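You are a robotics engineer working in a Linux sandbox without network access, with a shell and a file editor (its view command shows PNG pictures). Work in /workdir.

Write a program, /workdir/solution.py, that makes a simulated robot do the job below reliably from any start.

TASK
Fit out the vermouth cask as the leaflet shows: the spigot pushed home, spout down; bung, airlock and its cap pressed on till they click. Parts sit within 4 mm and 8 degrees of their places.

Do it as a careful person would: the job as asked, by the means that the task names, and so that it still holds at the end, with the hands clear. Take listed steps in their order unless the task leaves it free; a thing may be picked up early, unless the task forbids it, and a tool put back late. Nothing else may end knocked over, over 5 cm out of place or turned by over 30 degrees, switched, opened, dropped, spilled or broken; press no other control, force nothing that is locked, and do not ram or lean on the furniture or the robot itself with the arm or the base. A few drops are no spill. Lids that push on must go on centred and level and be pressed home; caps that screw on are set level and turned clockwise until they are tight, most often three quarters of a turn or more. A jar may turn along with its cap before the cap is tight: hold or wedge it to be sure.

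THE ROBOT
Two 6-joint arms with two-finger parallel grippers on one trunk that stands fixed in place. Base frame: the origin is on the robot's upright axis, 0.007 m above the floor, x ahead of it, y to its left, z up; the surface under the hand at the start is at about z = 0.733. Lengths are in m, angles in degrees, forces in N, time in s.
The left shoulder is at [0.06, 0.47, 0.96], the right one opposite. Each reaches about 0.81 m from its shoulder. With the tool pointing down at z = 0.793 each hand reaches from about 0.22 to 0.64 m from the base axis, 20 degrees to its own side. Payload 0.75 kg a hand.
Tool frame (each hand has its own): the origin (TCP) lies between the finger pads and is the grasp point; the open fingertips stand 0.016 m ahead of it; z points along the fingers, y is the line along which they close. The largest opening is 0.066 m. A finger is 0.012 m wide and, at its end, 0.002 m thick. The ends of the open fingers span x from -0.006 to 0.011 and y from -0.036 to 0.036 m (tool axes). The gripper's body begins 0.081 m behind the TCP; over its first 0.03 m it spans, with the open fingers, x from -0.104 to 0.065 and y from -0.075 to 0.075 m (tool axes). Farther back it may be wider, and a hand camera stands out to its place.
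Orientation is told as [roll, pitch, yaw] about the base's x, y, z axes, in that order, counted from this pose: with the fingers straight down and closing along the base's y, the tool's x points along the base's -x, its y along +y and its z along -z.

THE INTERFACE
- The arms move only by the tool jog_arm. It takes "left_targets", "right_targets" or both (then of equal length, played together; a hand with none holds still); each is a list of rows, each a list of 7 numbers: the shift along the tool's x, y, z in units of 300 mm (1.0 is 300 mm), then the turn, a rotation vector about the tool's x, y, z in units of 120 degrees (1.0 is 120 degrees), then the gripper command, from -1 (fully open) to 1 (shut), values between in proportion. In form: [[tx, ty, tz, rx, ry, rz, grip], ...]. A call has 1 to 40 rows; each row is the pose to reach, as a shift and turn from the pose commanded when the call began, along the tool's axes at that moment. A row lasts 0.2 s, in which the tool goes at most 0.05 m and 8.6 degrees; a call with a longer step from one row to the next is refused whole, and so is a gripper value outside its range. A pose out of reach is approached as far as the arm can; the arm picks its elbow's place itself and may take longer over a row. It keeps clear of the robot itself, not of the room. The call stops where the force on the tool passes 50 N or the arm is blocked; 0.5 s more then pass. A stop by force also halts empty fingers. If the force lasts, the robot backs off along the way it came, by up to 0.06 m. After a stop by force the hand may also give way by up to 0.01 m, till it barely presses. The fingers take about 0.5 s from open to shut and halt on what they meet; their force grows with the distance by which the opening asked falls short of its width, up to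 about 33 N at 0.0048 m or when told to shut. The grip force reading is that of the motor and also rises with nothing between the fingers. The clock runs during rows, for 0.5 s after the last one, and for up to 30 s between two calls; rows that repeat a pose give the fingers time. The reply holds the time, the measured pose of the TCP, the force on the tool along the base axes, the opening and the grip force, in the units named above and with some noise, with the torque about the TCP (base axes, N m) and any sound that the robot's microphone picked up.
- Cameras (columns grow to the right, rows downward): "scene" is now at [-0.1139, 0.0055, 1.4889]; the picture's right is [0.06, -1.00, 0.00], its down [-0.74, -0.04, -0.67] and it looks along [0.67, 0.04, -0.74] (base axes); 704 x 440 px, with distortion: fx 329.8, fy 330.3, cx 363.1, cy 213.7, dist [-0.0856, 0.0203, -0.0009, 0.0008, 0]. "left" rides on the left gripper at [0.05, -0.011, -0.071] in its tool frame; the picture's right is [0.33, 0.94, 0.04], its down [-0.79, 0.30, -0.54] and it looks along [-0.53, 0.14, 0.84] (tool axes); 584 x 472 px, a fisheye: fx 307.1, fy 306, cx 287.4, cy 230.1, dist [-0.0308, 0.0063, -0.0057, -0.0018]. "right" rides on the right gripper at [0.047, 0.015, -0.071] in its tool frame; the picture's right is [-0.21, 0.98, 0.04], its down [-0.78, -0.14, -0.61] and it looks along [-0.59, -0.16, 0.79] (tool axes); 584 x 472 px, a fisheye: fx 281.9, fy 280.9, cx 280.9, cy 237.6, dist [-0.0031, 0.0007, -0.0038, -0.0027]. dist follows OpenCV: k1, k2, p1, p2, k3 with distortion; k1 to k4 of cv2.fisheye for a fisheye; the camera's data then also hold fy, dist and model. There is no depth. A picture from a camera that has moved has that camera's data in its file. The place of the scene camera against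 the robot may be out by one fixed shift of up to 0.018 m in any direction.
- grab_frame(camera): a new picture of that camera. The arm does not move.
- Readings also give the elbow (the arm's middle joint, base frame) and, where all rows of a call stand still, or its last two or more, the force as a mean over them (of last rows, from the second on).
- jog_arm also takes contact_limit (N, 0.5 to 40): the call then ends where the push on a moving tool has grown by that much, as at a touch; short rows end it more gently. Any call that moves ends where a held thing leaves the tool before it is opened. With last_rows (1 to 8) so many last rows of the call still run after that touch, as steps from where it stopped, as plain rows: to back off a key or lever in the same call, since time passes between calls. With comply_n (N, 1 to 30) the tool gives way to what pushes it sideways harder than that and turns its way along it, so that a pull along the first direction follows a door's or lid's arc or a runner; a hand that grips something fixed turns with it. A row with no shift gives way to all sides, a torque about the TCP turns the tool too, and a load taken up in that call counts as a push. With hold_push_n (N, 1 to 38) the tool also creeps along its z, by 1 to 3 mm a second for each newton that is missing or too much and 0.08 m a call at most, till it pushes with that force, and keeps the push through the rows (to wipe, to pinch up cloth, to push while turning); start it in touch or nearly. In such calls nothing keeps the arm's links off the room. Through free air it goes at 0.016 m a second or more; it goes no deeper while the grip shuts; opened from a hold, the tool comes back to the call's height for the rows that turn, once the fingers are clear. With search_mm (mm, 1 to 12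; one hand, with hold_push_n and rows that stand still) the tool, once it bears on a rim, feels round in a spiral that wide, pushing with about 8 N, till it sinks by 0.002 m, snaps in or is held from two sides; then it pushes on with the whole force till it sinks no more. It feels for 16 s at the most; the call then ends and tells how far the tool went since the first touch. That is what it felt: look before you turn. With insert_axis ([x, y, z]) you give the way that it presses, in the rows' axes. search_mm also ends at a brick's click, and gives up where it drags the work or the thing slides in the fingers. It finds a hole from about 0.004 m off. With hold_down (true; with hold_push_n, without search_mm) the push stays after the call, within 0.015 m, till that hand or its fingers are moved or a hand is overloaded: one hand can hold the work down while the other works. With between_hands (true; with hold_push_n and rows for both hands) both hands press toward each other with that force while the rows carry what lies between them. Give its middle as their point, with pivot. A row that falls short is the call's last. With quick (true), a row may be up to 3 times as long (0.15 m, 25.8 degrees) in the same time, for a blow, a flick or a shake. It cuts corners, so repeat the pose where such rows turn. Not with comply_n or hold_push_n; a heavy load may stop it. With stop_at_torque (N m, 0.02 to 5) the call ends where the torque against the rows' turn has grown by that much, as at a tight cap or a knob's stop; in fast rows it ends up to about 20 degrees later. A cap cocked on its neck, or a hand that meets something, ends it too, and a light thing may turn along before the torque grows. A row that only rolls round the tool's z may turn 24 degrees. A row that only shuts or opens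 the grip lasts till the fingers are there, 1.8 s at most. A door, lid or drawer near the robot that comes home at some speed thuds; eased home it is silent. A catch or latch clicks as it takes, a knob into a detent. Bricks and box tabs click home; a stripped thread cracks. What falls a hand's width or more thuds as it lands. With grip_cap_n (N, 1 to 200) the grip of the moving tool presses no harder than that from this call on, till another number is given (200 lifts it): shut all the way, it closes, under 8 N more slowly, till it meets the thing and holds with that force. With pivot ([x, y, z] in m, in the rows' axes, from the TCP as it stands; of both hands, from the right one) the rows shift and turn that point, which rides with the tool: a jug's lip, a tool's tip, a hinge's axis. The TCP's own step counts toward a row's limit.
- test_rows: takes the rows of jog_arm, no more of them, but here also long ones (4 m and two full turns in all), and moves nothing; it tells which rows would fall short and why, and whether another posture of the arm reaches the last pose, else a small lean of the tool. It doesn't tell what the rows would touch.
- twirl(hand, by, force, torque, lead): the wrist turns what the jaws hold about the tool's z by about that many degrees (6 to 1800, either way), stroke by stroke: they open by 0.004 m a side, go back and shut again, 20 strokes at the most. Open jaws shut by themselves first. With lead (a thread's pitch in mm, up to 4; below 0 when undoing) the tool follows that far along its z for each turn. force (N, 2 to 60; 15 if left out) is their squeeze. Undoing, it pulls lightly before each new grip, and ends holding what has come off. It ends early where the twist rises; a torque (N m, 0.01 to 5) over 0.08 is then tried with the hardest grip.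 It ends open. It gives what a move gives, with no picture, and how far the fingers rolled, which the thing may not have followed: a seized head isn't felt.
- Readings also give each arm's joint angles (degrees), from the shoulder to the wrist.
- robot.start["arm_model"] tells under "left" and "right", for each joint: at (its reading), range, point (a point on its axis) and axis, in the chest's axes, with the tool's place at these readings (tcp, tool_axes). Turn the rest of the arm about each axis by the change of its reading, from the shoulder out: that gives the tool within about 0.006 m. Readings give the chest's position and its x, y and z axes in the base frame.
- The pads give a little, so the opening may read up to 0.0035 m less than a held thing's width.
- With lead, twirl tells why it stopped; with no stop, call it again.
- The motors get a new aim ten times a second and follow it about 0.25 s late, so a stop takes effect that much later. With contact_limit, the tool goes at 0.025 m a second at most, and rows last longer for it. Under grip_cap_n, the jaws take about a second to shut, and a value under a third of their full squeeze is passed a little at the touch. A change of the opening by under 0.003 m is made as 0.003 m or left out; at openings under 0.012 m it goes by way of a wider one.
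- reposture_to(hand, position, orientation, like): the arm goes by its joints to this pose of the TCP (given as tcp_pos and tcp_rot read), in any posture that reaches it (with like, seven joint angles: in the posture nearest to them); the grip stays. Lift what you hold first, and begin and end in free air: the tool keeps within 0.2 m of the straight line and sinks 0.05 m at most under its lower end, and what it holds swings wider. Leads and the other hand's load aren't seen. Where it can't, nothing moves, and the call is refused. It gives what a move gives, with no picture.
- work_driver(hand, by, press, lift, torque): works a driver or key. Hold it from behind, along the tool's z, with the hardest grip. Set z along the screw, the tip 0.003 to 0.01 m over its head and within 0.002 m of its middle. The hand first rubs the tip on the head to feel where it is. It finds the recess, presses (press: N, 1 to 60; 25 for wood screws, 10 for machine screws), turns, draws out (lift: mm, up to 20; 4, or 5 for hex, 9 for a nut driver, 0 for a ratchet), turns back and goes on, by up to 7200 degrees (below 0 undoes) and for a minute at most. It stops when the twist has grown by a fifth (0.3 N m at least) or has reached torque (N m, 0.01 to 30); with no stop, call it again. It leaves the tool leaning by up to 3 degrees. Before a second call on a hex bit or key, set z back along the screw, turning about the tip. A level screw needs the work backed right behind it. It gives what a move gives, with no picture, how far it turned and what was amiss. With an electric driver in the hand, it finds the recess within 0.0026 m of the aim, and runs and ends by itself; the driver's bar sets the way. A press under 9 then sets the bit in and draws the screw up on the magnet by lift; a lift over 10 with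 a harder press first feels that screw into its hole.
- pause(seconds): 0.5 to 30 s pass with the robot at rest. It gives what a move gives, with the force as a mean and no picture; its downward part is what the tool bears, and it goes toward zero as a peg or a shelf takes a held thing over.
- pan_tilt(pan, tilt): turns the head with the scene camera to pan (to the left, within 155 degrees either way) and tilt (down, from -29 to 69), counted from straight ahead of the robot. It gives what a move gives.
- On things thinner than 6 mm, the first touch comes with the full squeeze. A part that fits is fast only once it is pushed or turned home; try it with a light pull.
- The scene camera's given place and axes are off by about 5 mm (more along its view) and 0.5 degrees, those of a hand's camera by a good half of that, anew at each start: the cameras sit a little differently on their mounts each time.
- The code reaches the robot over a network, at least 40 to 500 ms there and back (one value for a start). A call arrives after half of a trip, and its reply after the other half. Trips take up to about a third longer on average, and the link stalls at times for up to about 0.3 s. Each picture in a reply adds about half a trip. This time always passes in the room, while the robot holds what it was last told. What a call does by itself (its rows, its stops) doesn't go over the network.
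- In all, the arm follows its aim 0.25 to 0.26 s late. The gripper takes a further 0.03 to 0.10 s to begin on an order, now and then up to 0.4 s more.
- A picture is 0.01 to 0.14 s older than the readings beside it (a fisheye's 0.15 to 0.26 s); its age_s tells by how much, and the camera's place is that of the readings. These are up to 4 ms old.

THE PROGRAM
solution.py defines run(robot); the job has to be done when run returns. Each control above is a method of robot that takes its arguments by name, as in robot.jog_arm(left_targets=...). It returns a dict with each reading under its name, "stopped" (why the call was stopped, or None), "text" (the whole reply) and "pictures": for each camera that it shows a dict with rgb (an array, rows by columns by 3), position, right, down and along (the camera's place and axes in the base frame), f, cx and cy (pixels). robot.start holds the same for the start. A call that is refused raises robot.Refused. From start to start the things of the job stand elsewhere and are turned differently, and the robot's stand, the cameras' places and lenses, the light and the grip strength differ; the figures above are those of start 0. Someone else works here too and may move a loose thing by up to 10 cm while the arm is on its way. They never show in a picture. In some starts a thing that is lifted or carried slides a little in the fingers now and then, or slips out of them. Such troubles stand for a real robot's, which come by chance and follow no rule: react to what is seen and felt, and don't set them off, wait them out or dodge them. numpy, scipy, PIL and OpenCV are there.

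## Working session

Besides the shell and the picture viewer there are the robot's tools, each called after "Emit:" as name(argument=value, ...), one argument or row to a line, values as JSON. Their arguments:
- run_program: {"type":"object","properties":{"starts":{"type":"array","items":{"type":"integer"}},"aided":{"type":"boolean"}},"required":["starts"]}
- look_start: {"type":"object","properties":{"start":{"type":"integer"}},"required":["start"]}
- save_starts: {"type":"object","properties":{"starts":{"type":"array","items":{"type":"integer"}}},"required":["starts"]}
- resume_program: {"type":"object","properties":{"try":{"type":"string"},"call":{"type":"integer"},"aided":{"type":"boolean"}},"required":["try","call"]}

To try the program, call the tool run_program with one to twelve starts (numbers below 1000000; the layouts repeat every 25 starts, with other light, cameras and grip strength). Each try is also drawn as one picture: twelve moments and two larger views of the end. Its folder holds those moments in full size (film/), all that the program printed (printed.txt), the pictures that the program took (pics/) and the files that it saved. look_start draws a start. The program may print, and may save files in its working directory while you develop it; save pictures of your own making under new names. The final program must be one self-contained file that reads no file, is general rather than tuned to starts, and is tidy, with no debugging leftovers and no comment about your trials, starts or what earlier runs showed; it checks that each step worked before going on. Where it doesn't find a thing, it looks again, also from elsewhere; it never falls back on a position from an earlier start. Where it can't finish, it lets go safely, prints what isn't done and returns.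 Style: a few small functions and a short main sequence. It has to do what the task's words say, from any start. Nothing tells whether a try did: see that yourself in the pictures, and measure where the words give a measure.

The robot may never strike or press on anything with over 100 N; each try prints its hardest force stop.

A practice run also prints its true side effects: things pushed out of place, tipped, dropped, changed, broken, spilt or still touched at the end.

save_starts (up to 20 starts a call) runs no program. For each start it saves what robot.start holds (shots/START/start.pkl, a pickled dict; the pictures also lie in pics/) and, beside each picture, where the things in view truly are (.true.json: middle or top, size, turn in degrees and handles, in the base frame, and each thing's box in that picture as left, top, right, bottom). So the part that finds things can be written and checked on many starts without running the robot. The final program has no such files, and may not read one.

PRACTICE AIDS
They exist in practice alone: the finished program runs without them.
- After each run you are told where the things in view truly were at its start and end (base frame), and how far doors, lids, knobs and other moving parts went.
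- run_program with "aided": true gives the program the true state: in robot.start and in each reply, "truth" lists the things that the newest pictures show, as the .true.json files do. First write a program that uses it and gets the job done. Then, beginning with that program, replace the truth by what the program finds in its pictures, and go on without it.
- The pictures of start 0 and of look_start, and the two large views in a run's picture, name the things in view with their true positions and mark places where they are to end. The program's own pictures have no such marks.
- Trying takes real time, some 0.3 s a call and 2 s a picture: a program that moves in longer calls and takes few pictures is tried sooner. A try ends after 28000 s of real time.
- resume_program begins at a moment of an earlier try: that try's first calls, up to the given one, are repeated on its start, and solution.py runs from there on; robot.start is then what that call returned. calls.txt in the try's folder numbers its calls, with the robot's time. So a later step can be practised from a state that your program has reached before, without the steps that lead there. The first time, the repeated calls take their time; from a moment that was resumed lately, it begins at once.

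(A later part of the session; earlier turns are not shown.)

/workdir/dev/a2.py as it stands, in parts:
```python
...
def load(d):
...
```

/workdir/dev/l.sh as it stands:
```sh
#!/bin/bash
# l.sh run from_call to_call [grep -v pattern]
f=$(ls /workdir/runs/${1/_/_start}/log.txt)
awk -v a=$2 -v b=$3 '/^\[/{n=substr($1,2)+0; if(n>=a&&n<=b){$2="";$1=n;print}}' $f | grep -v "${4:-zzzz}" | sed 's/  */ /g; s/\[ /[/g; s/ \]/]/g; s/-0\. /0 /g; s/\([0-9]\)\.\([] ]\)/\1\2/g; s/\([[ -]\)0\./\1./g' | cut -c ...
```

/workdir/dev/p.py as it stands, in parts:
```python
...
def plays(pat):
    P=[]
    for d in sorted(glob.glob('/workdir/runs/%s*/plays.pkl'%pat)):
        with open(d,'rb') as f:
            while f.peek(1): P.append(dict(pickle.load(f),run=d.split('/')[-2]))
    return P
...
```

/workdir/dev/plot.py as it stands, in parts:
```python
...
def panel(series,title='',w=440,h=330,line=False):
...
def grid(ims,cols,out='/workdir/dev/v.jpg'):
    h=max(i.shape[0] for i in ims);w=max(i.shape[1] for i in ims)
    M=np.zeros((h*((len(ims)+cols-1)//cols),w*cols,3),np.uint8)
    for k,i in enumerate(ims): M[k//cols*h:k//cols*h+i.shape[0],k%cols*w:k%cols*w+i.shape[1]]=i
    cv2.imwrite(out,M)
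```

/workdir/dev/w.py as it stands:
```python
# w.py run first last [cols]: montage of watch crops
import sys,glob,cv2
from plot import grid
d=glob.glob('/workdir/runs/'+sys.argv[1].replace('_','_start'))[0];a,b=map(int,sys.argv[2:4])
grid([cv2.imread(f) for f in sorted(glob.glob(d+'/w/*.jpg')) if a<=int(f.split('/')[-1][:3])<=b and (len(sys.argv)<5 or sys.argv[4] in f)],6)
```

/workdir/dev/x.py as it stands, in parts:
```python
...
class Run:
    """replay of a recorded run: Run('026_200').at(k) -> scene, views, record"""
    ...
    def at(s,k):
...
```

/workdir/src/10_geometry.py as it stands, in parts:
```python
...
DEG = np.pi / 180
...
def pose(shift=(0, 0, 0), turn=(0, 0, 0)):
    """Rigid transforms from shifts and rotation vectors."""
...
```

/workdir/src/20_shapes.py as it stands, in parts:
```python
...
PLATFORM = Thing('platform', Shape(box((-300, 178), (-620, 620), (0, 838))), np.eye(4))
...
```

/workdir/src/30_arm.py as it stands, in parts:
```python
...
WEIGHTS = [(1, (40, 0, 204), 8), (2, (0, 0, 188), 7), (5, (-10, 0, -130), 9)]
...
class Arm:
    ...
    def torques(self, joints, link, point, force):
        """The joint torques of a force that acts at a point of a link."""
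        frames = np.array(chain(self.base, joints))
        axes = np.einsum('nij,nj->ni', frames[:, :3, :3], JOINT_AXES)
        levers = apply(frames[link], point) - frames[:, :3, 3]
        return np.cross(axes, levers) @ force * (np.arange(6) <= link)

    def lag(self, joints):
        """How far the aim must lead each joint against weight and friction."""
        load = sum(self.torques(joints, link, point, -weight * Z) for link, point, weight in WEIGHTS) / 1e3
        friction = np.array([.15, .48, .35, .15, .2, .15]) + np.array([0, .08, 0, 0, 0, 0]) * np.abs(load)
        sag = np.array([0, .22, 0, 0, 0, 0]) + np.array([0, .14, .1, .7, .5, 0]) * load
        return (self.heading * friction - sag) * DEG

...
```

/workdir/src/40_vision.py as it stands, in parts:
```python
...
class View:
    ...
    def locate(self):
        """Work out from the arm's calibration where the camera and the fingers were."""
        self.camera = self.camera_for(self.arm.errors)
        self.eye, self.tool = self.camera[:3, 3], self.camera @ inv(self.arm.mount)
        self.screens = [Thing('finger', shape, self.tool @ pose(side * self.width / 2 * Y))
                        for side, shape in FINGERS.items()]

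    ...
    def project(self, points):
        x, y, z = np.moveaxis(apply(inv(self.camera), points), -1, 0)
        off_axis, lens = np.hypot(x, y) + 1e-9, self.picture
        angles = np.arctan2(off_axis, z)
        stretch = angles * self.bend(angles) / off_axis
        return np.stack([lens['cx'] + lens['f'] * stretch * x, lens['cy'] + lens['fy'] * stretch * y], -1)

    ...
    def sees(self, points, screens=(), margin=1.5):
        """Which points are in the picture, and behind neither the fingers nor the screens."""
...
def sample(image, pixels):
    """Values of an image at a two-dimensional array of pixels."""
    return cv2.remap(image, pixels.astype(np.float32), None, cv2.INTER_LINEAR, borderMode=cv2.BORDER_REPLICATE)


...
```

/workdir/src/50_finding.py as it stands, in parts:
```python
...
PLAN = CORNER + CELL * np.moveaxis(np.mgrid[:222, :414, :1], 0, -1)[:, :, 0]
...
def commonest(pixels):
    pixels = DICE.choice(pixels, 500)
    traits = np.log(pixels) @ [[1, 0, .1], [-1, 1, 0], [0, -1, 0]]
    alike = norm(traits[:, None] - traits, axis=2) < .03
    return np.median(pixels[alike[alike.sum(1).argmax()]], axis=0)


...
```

Emit:
run_program(
  starts=[200],
  aided=true,
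)

```text
start 200: the program ran to its end; ended at 361 s after 221 calls; force stops 0; side effects: none; picture: runs/028_start200/film.png
truly, at the start (base frame, m): vermouth cask middle [0.46, -0.038, 0.827], turned -94.0 degrees; wooden spigot middle [0.639, 0.275, 0.746], turned -49.0 degrees; spigot handle middle [0.407, 0.121, 0.752], turned -90.0 degrees; copper drip cup middle [0.357, 0.243, 0.746], turned 59.0 degrees; airlock float middle [0.561, -0.212, 0.758], turned -90.0 degrees; bored bung middle [0.272, -0.377, 0.746], turned -157.0 degrees; airlock body middle [0.308, -0.155, 0.752], turned 87.0 degrees; airlock cap middle [0.28, -0.238, 0.746], turned 161.0 degrees; tap rest middle [0.579, 0.169, 0.753], turned -97.0 degrees; fittings block middle [0.46, -0.346, 0.744], turned -83.0 degrees
truly, at the end (base frame, m): vermouth cask middle [0.46, -0.038, 0.827], turned -94.0 degrees; wooden spigot middle [0.639, 0.275, 0.746], turned -49.0 degrees; spigot handle middle [0.407, 0.121, 0.752], turned -90.0 degrees; copper drip cup middle [0.357, 0.243, 0.746], turned 59.0 degrees; airlock float middle [0.561, -0.212, 0.758], turned -90.0 degrees; bored bung middle [0.272, -0.377, 0.746], turned -157.0 degrees; airlock body middle [0.308, -0.155, 0.752], turned 87.0 degrees; airlock cap middle [0.28, -0.238, 0.746], turned 161.0 degrees; tap rest middle [0.579, 0.169, 0.753], turned -97.0 degrees; fittings block middle [0.46, -0.346, 0.744], turned -83.0 degrees; leaflet middle [0.769, 0.071, 0.867], turned -109.0 degrees
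```

```bash
cd /workdir/dev; cat > t.py <<'E'
from x import *
R=pickle.load(open('../runs/028_start200/R.pkl','rb'));A=np.concatenate(list(R.values()));print(list(R))
grid([panel([(np.arange(24)+24*i,(r[:,j]-r[:,6+j])/DEG) for i,r in enumerate(R.values())],'j%d aim-q'%(j+1),700,280,True) for j in range(6)],2)
E
python3 t.py
```

```text
['tiny', 'small', 'back', 'rep1', 'rep8', 'contact', 'big', 'big2', 'repo']
```

View /workdir/dev/v.jpg

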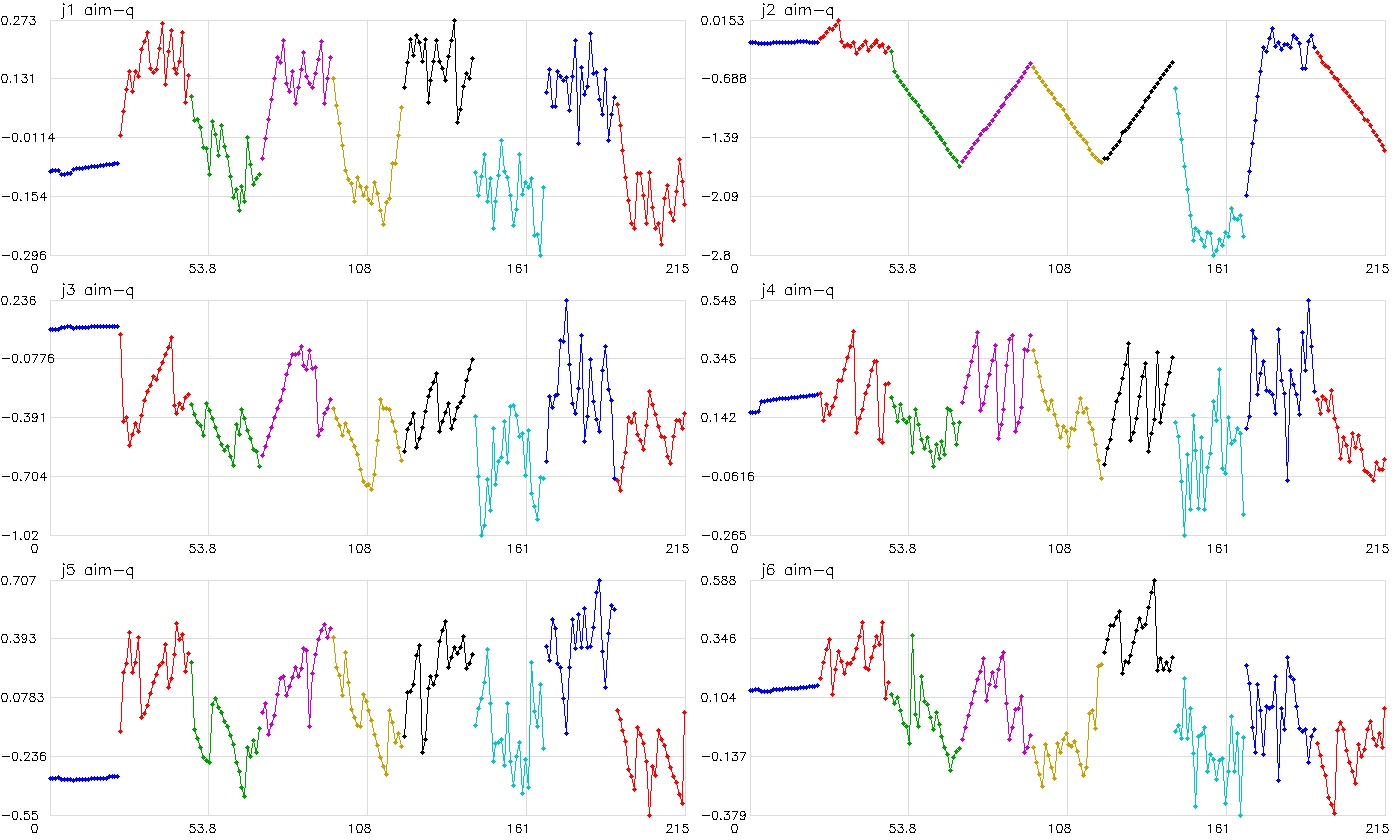

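```bash
cd /workdir/dev; ./l.sh 027_200 150 330 "cask\|settle" | head -60; python3 w.py 027_200 25 72
```

```text
155 watch#25 handle table [.87, .86] [-.2 .2 .1 0 0 -.5]
158 width 7.5
159 INSERT#26 handle left cost 1.5 tilt 10 h 29 w 7.8 at [368 -28 806] q [-57 46 52 -5 73 -141]
161 watch#27 spigot seat [.72, .7] [.3 -.2 -.1 .1 .6 -0] misfit [-.6 -.1 .1 .1 -.2 -.7]
161 watch#28 handle hand [.4, .77] [2 .3 -1.7 .1 -.9 .1] misfit [-.1 1.6 31.2 1.5 -.8 -.3]
165 watch#29 spigot seat [.77, .74] [-.2 -.1 0 0 0 -.7] misfit [-.8 -.2 .1 .1 -.3 -1.3]
165 watch#30 handle hand [.8, .89] [-.2 0 -.1 .1 .2 .1] misfit [-.1 .1 23 -.9 .1 -.1]
173 watch#31 spigot seat [.69, .61] [-.8 -.2 0 .3 0 -.4] misfit [-1.6 -.4 .1 .4 -.3 -1.7]
173 watch#32 handle hand [.0, .72] [-.7 .6 2.7 -1.1 5.6 .8] misfit [1.1 -5.1 13.4 -6.8 .4 -1.1]
184 watch#33 spigot seat [.66, .6] [.9 .2 0 -.6 .2 -3.7] misfit [-.7 -.2 .1 -.2 -.1 -5.4]
184 watch#34 handle seat [.6, .45] [-.2 0 -.3 0 .1 2] misfit [1 -5.4 11.6 -4.9 -.8 2.4]
184 TAKE#35 handle right cost 1.1 tilt 1 h 29 w 7.8 at [368 -35 819] q [54 41 69 2 65 -32]
190 watch#36 handle seat [.34, .42] [.2 4.2 -11.9 3.5 1.8 -19] misfit [1.2 -2.2 -.6 -1.3 .2 -16.7]
198 width 7.5
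199 watch#37 handle hand [.49, .49] [0 0 0 0 0 0] misfit [1.2 -2.2 -.6 -1.3 .2 -16.7]
205 watch#38 spigot seat [.68, .54] [-.1 0 .9 -.2 -.7 -3.1] misfit [-.7 -.2 1 -.4 -.8 -8.6]
205 watch#39 handle seat [.78, .73] [-1.6 .9 -1.5 3.2 -.9 .2] misfit [-.8 -.4 0 -.1 -.2 .5]
205 TAKE#40 spigot left cost 3.4 tilt 24 h 48 w 18.1 at [446 -34 810] q [-52 42 78 -22 32 -35]
211 watch#41 spigot seat [.77, .71] [.1 .6 -1.1 -.3 .5 1.5] misfit [-.5 .4 -.1 -.8 -.2 -7.1]
219 width 16.8
220 watch#42 spigot hand [.53, .64] [-.2 .1 .5 .1 -1.9 .5] misfit [.6 .6 -.3 -.4 -2.2 -7.1]
231 watch#43 spigot seat [.78, .76] [-1.8 -.3 1.7 -.6 -.8 -6.8] misfit [-1.5 -.3 .2 -.4 -.8 -6.7]
231 watch#44 handle seat [.73, .74] [1.3 -.1 -.9 -1.8 -.4 -26.2] misfit [-.2 -.1 -.1 0 -.2 -25.9]
231 TAKE#45 spigot left cost 2.7 tilt 14 h 48 w 18.1 at [448 -35 810] q [-55 48 63 -1 51 -52]
234 watch#46 spigot seat [.74, .73] [-.6 .6 -.2 .6 .6 -.9] misfit [-2 .4 0 .3 -.2 -7.6]
237 width 16.5
238 watch#47 spigot hand [.36, .6] [.8 .2 -1.4 -.5 -8.3 -.7] misfit [5.8 2.3 1.7 2.7 -8.2 -7.9]
249 watch#48 spigot seat [.67, .37] [-2.6 1.3 1.9 1.5 -1.6 -11.7] misfit [-2 .4 2.9 1.6 -1.6 -11.6]
249 watch#49 handle seat [.41, .22] [-.6 .8 -1.6 1.2 -1.3 -17.9] misfit [2.3 2.5 -.4 -4 -3.1 -45.7]
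249 TAKE#50 spigot right cost 3.3 tilt 72 h 48 w 18.1 at [447 -36 810] q [43 36 110 -53 -34 -66]
256 watch#51 spigot seat [.7, .45] [-.1 -.5 1 -.8 -1 6.2] misfit [-2.2 -.1 3.9 .6 -2.5 -5.4]
260 width 16.5
261 watch#52 spigot hand [.7, .74] [0 .3 .1 0 .1 -.2] misfit [-2.4 -.1 3.9 .6 -2.8 -5.3]
269 TEXT jog_arm ['heard: thud']
272 watch#53 spigot seat [.8, .67] [0 0 .9 .3 -.7 -7.1] misfit [-2.3 .2 1.4 .2 -.6 -7]
272 watch#54 handle seat [.29, .22] [.2 -.1 -.6 1.2 .2 13.4] misfit [1 1 -1.8 1.7 -2.5 -30.9]
272 TAKE#55 spigot left cost 2.4 tilt 13 h 48 w 18.1 at [449 -37 808] q [-55 49 61 -2 52 -51]
278 watch#56 spigot seat [.73, .71] [1.6 .5 -1.3 -.3 0 4.9] misfit [-.6 .4 .1 -.2 -.6 -2.1]
286 width 16.5
287 watch#57 spigot hand [.66, .76] [.2 .4 -.1 -.4 -.4 .5] misfit [-.2 .6 .4 -.4 -1.1 -2.5]
298 watch#58 spigot seat [.76, .4] [0 -.4 1.8 .3 -2.4 1] misfit [.2 .3 2.6 .2 -2.1 .8]
298 SETBACK the handle is not where it should be ['<module>', 'run', 'assemble', 'correct', 'push_home', 'inspect', 'watch']
298 watch#59 handle seat [.25, .17] [0 0 0 0 0 -0] misfit [2 1.7 -2.1 8.9 1.1 -31.3]
```

View /workdir/dev/v.jpg

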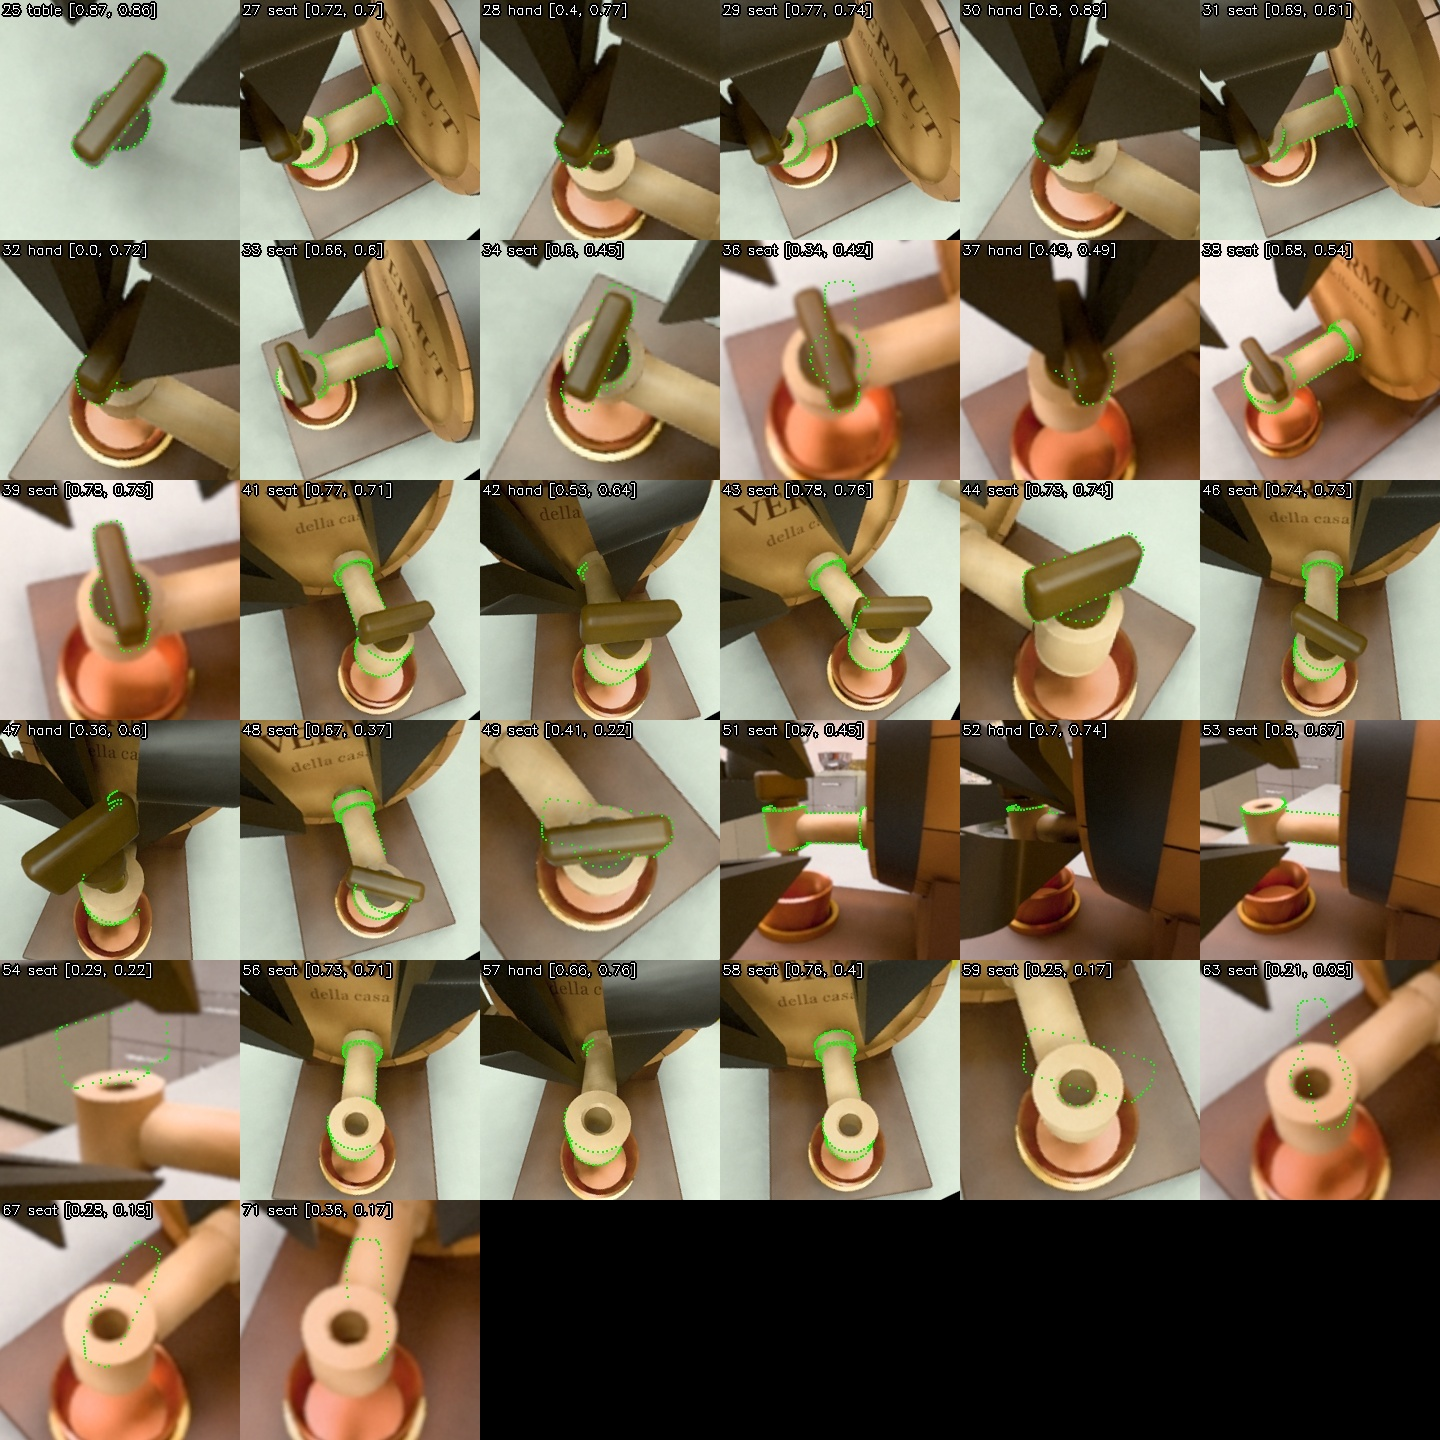

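```bash
cd /workdir/dev
W=150 ./l.sh 027_203 175 232 "cask\|settle" ; echo;  W=150 ./l.sh 027_212 165 330 "cask\|settle\|STOCK" | head -48; python3 w.py 027_212 32 64; python3 - <<'E'
from x import *
S,V,r=Run('027_212').at(3);print(V[0].truth['cup'])
E
```

```text
175 watch#34 bung hand [.54, .58] [.1 -.1 .3 -.1 .1 0]
184 watch#35 bung table [.81, .82] [.2 -.3 .9 .1 .2 -0]
184 TAKE#36 bung left cost .9 tilt 20 h 22 w 32.6 at [295 -54 736] q [-62 44 76 -15 44 -139]
190 watch#37 bung table [.82, .81] [.3 .4 .1 0 0 .1]
197 SETBACK the left hand missed the bung ['_run_module_as_main', '_run_code', '<module>', 'run', 'assemble', 'carry', 'take']

169 watch#32 bung table [.76, .76] [.1 -.6 1.2 0 0 0]
173 width 30.0
174 INSERT#33 bung right cost 2.4 tilt 40 h 23 w 34.4 at [426 52 928] q [51 32 67 18 44 151]
176 watch#34 bung hand [.57, .6] [.4 -.2 .2 0 0 -0] misfit [-.2 3.1 26.4 -.1 -.5 -.2]
183 watch#35 bung hand [.6, .66] [.2 -.1 .2 .2 .3 .1] misfit [.8 .9 17.3 .3 .3 -.3]
191 watch#36 bung hand [.63, .67] [-.2 -.1 -.1 .1 .1 .1] misfit [.3 1.1 8.3 .7 -.1 .2]
193 TEXT jog_arm ['heard: snap']
193 push 6 F [7.9 8.1 13.8] [.3 .2 1.1 0 .1 0] w 32.8
194 push 0 F [-1.7 -4.9 8.1] [.4 .5 1 .1 0 -0] w 32.8
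198 watch#37 bung seat [.72, .72] [-.5 -.4 -1 -.1 -.1 -.4] misfit [-.1 .1 0 0 -.1 -.4]
198 TAKE#38 airlock right cost 2.7 tilt 25 h 53 w 38.4 at [299 -88 759] q [43 33 97 -146 -47 17]
203 SETBACK the airlock is not where it should be ['run', 'assemble', 'carry', 'take', 'watch']
203 watch#39 airlock table [.16, .17] [0 0 0 0 0 0]
248 survey#40
248 TAKE#42 airlock right cost 1.6 tilt 21 h 38 w 38.4 at [371 -171 759] q [40 49 66 4 87 -150]
253 watch#43 airlock table [.63, .62] [-.4 -.9 .1 .3 .4 -0]
258 width 36.8
259 INSERT#44 airlock right cost 2.4 tilt 70 h 38 w 38.4 at [426 52 936] q [67 29 84 -86 38 -78]
262 watch#45 airlock hand [.7, .71] [.2 -.3 -.4 0 .3 -0] misfit [.8 -.3 31.2 -.4 .2 .2]
269 watch#46 airlock hand [.68, .7] [-.2 .1 -.2 0 .1 0] misfit [-.7 1 21.1 .4 0 .2]
276 watch#47 airlock hand [.7, .71] [-.2 -.1 -.2 0 0 -.1] misfit [.3 -.1 12.3 0 .3 .1]
278 push 6 F [2.4 7.8 10.3] [-.4 -.6 1 -.1 .4 .1] w 36.4
279 push 12 F [6 13.7 16.4] [-.4 -.5 1 -.2 .3 .1] w 36.4
280 push 18 F [8.1 17.9 22.5] [-.3 -.1 .8 0 .3 .3] w 36.4
281 TEXT jog_arm ['heard: snap']
281 push 24 F [9.1 19.1 27.5] [-.4 -.1 -.1 -.1 0 -.4] w 36.4
282 push 0 F [-1.3 -6.6 5.2] [0 -.1 0 -.2 0 .4] w 36.4
286 watch#48 airlock seat [.75, .75] [-.2 -.1 0 0 0 -.3] misfit [-.2 -.2 0 -.1 0 .1]
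286 TAKE#49 float right cost 1.0 tilt 40 h 50 w 9.1 at [350 -214 739] q [21 21 120 55 51 53]
291 watch#50 float table [.66, .66] [.1 .7 .9 -.3 0 -0]
294 width 7.6
295 INSERT#51 float right cost 3.7 tilt 40 h 50 w 9.1 at [426 52 961] q [62 38 40 -24 70 -142]
299 watch#52 float hand [.0, .58] [-1.4 .5 2.1 .6 13.5 .2] misfit [-9.7 -6.7 55.6 -10.2 8.9 -0]
300 SET_DOWN#53 float right cost 1.0 tilt 40 h 50 w 9.1 at [350 -214 739] q [21 21 120 55 51 53]
304 watch#54 float hand [.14, .37] [-7.1 -.3 4.7 .5 4.6 .3]
311 watch#55 float table [.6, .62] [9 7.4 2.5 -.5 .2 -.4]
{'name': 'copper drip cup', 'centre': [0.286, 0.324, 0.751], 'size': [0.053, 0.053, 0.027], 'yaw': -38.0, 'tilt': 0, 'foot_top_z': [0.738, 0.765]}
```

View /workdir/dev/v.jpg

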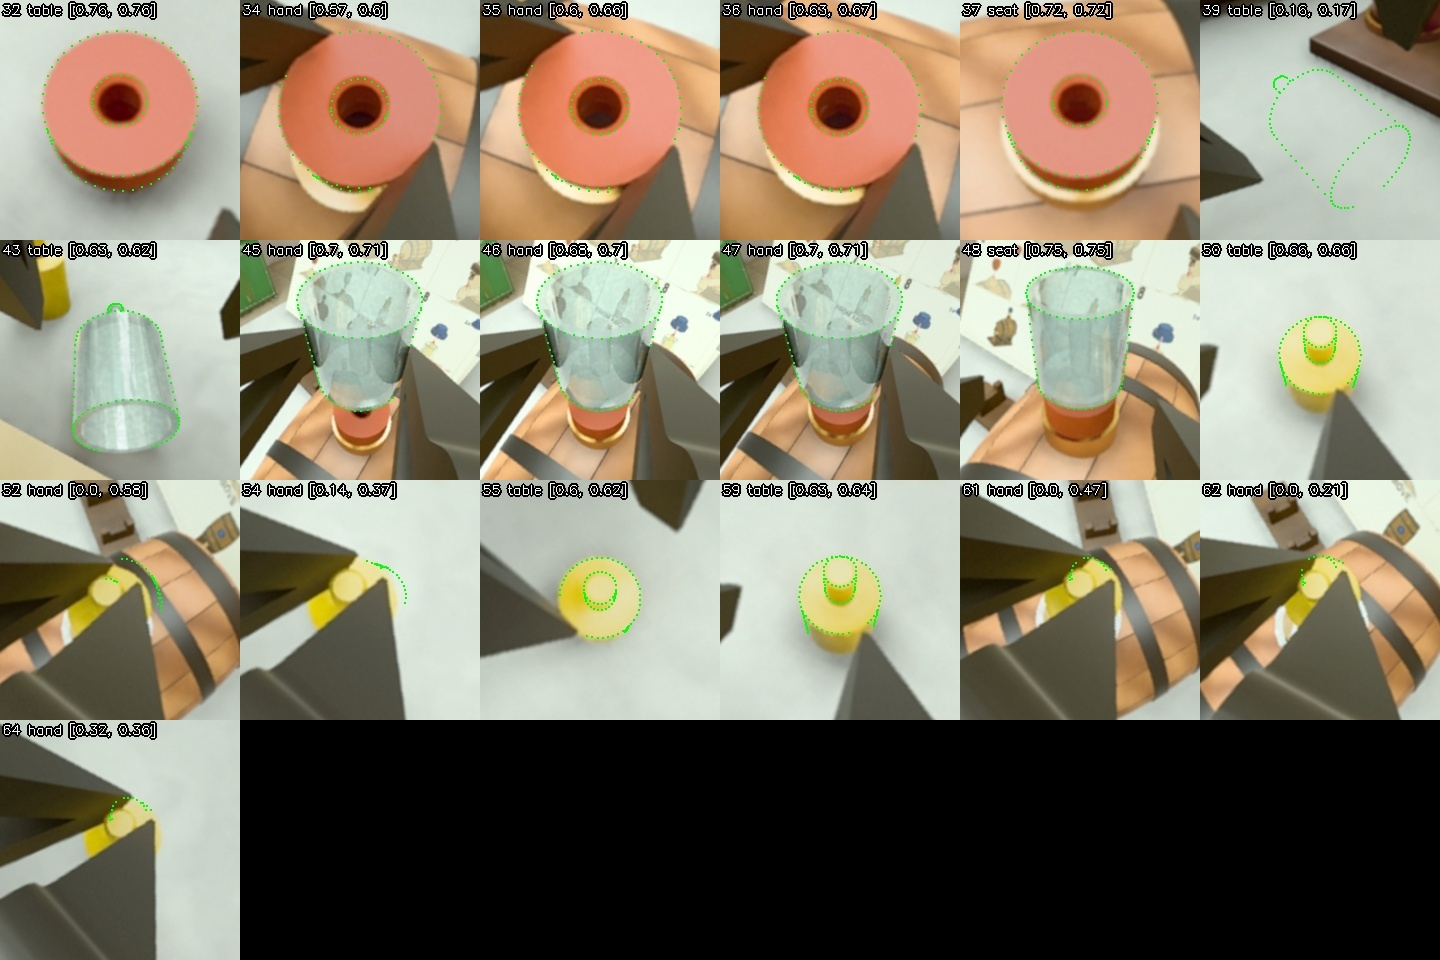

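```bash
cd /workdir/dev; cat > t.py <<'E'
from p import *
np.set_printoptions(precision=3)
P=[p for p in plays('027') if not {'push_home','push','set_grip'}&set(p['by']) and 'line' in p['by'] and not(p['load'] and 'settle' not in p['by'] and p['by'][-3]!='carry')]
a=Run('027_200').at(1)[0].arms[0]
q=np.array([p['q']+p['off'] for p in P]);lag=np.array([p['aims'][-1]-p['q'] for p in P])/DEG;dq=np.array([p['goal']-p['off']-p['q0'] for p in P])/DEG;H=np.array([p['heading'] for p in P])
L=np.array([sum(a.torques(j,l,pt,-w*Z) for l,pt,w in WEIGHTS)/1e3 for j in q])
for j in range(6):
    m=(abs(dq[:,j])>.6)&(abs(H[:,j])>.9);A=np.c_[np.ones(m.sum()),L[m,j],H[m,j],H[m,j]*abs(L[m,j])];c=np.linalg.lstsq(A,lag[m,j],rcond=1e-3)[0]
    print(j+1,m.sum(),c,'res',(lag[m,j]-A@c).std().round(3),'load',L[:,j].min().round(2),L[:,j].max().round(2))
# table colour by view
for name in('027_200','027_212'):
  R=Run(name);S,V,r=R.at(0);S1=R.at(1)[0];out={'left':[],'right':[]}
  for k,r in enumerate(R.rec[:50]):
    if not r['views']: continue
    S,V,r=R.at(k)
    for v in V[::2]:
        v.arm.errors=S1.arms[v.arm.side=='right'].errors;v.locate()
        p=PLAN[::4,::4].reshape(-1,3)+S1.things['table'].pose[2,3]*Z;p=p[(p[:,:2]@S1.table_top[:,:2].T+S1.table_top[:,2]).max(1)<0];p=p[v.sees(p,[PLATFORM,S1.things['cask'],S1.things['leaflet']])]
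        if len(p)>50: c=commonest(sample(v.picture['rgb'],v.project(p)[None])[0]+3.);out[v.arm.side].append('%.0f:%.2f/%.2f'%(c[1],c[0]/c[1],c[2]/c[1]))
  for s in out: print(name,s,*out[s][:18])
E
python3 t.py
```

```text
1 45 [0.015 0.021 0.021 1.693] res 0.116 load -0.09 0.1
2 137 [-0.097 -0.166  0.58   0.075] res 0.179 load 5.08 10.36
3 102 [-0.184 -0.036  0.612 -0.034] res 0.331 load 1.48 4.31
4 74 [-0.004 -0.825  0.209 -0.524] res 0.251 load -0.27 0.33
5 151 [-0.038 -0.321  0.136  0.137] res 0.252 load -0.54 0.61
6 87 [-0.05  -2.105  0.184 -1.153] res 0.284 load -0.09 0.08
027_200 left 227:0.93/0.90 239:0.93/0.90 221:0.93/0.90 231:0.94/0.90 222:0.93/0.91 214:0.93/0.89 200:0.94/0.90 209:0.93/0.90 204:0.93/0.90 212:0.93/0.90 222:0.93/0.90 210:0.93/0.90 213:0.93/0.90 227:0.93/0.90 223:0.93/0.90 218:0.94/0.90 204:0.93/0.90 209:0.93/0.91
027_200 right 211:1.06/0.96 192:1.05/0.97 213:1.06/0.96 210:1.07/0.97 197:1.06/0.97 178:1.06/0.96 207:1.05/0.97 210:1.06/0.97 188:1.06/0.96 207:1.06/0.96 209:1.06/0.97
027_212 left 219:1.03/0.86 195:1.04/0.86 211:1.03/0.85 221:1.03/0.86 188:1.03/0.86 206:1.03/0.86 188:1.03/0.85 188:1.03/0.86 215:1.03/0.86 196:1.03/0.86 222:1.16/0.69 209:1.03/0.86 194:1.03/0.86 212:1.04/0.86 198:1.04/0.86 225:1.14/0.70 196:1.03/0.86 222:1.03/0.86
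027_212 right 205:0.95/0.93 187:0.94/0.94 201:0.95/0.94 201:0.94/0.94 190:0.94/0.93 179:0.94/0.94 181:0.93/0.93 189:0.95/0.94 191:0.94/0.93 179:0.94/0.93 183:0.94/0.93 216:0.94/0.94 216:0.93/0.94 206:0.94/0.93 205:0.93/0.94 232:0.93/0.94 226:0.93/0.94 208:0.93/0.93
```

```bash
cd /workdir; wc -l src/*.py; ls dev
```

```text
   76 src/10_geometry.py
  134 src/20_shapes.py
   31 src/25_parts.py
  194 src/30_arm.py
  133 src/40_vision.py
  110 src/45_calibration.py
  155 src/50_finding.py
  151 src/60_planning.py
  143 src/70_scene.py
  135 src/80_skills.py
 1262 total
__pycache__
a1.py
a2.py
a3.py
a4.py
a5.py
a6.py
a7.py
a8.py
b1.py
b2.py
b3.py
b4.py
b5.py
b6.py
b7.py
b8.py
b9.py
ba.py
build.sh
c1.py
c2.py
c3.py
c4.py
c5.py
c6.py
c7.py
c8.py
closeup_run.py
col.pkl
d1.py
dims.py
e.py
ed.py
exp.py
exp_brace.py
l.sh
lag.npy
layouts.pkl
layouts.py
lib.py
m0.jpg
m1.jpg
m2.jpg
m3.jpg
mock.py
mont.py
p.py
plot.py
stage1.pkl
stage2.pkl
stage3.pkl
t.py
tab.py
tail.py
truths.pkl
truths.py
v.jpg
v2.jpg
w.py
x.py
```

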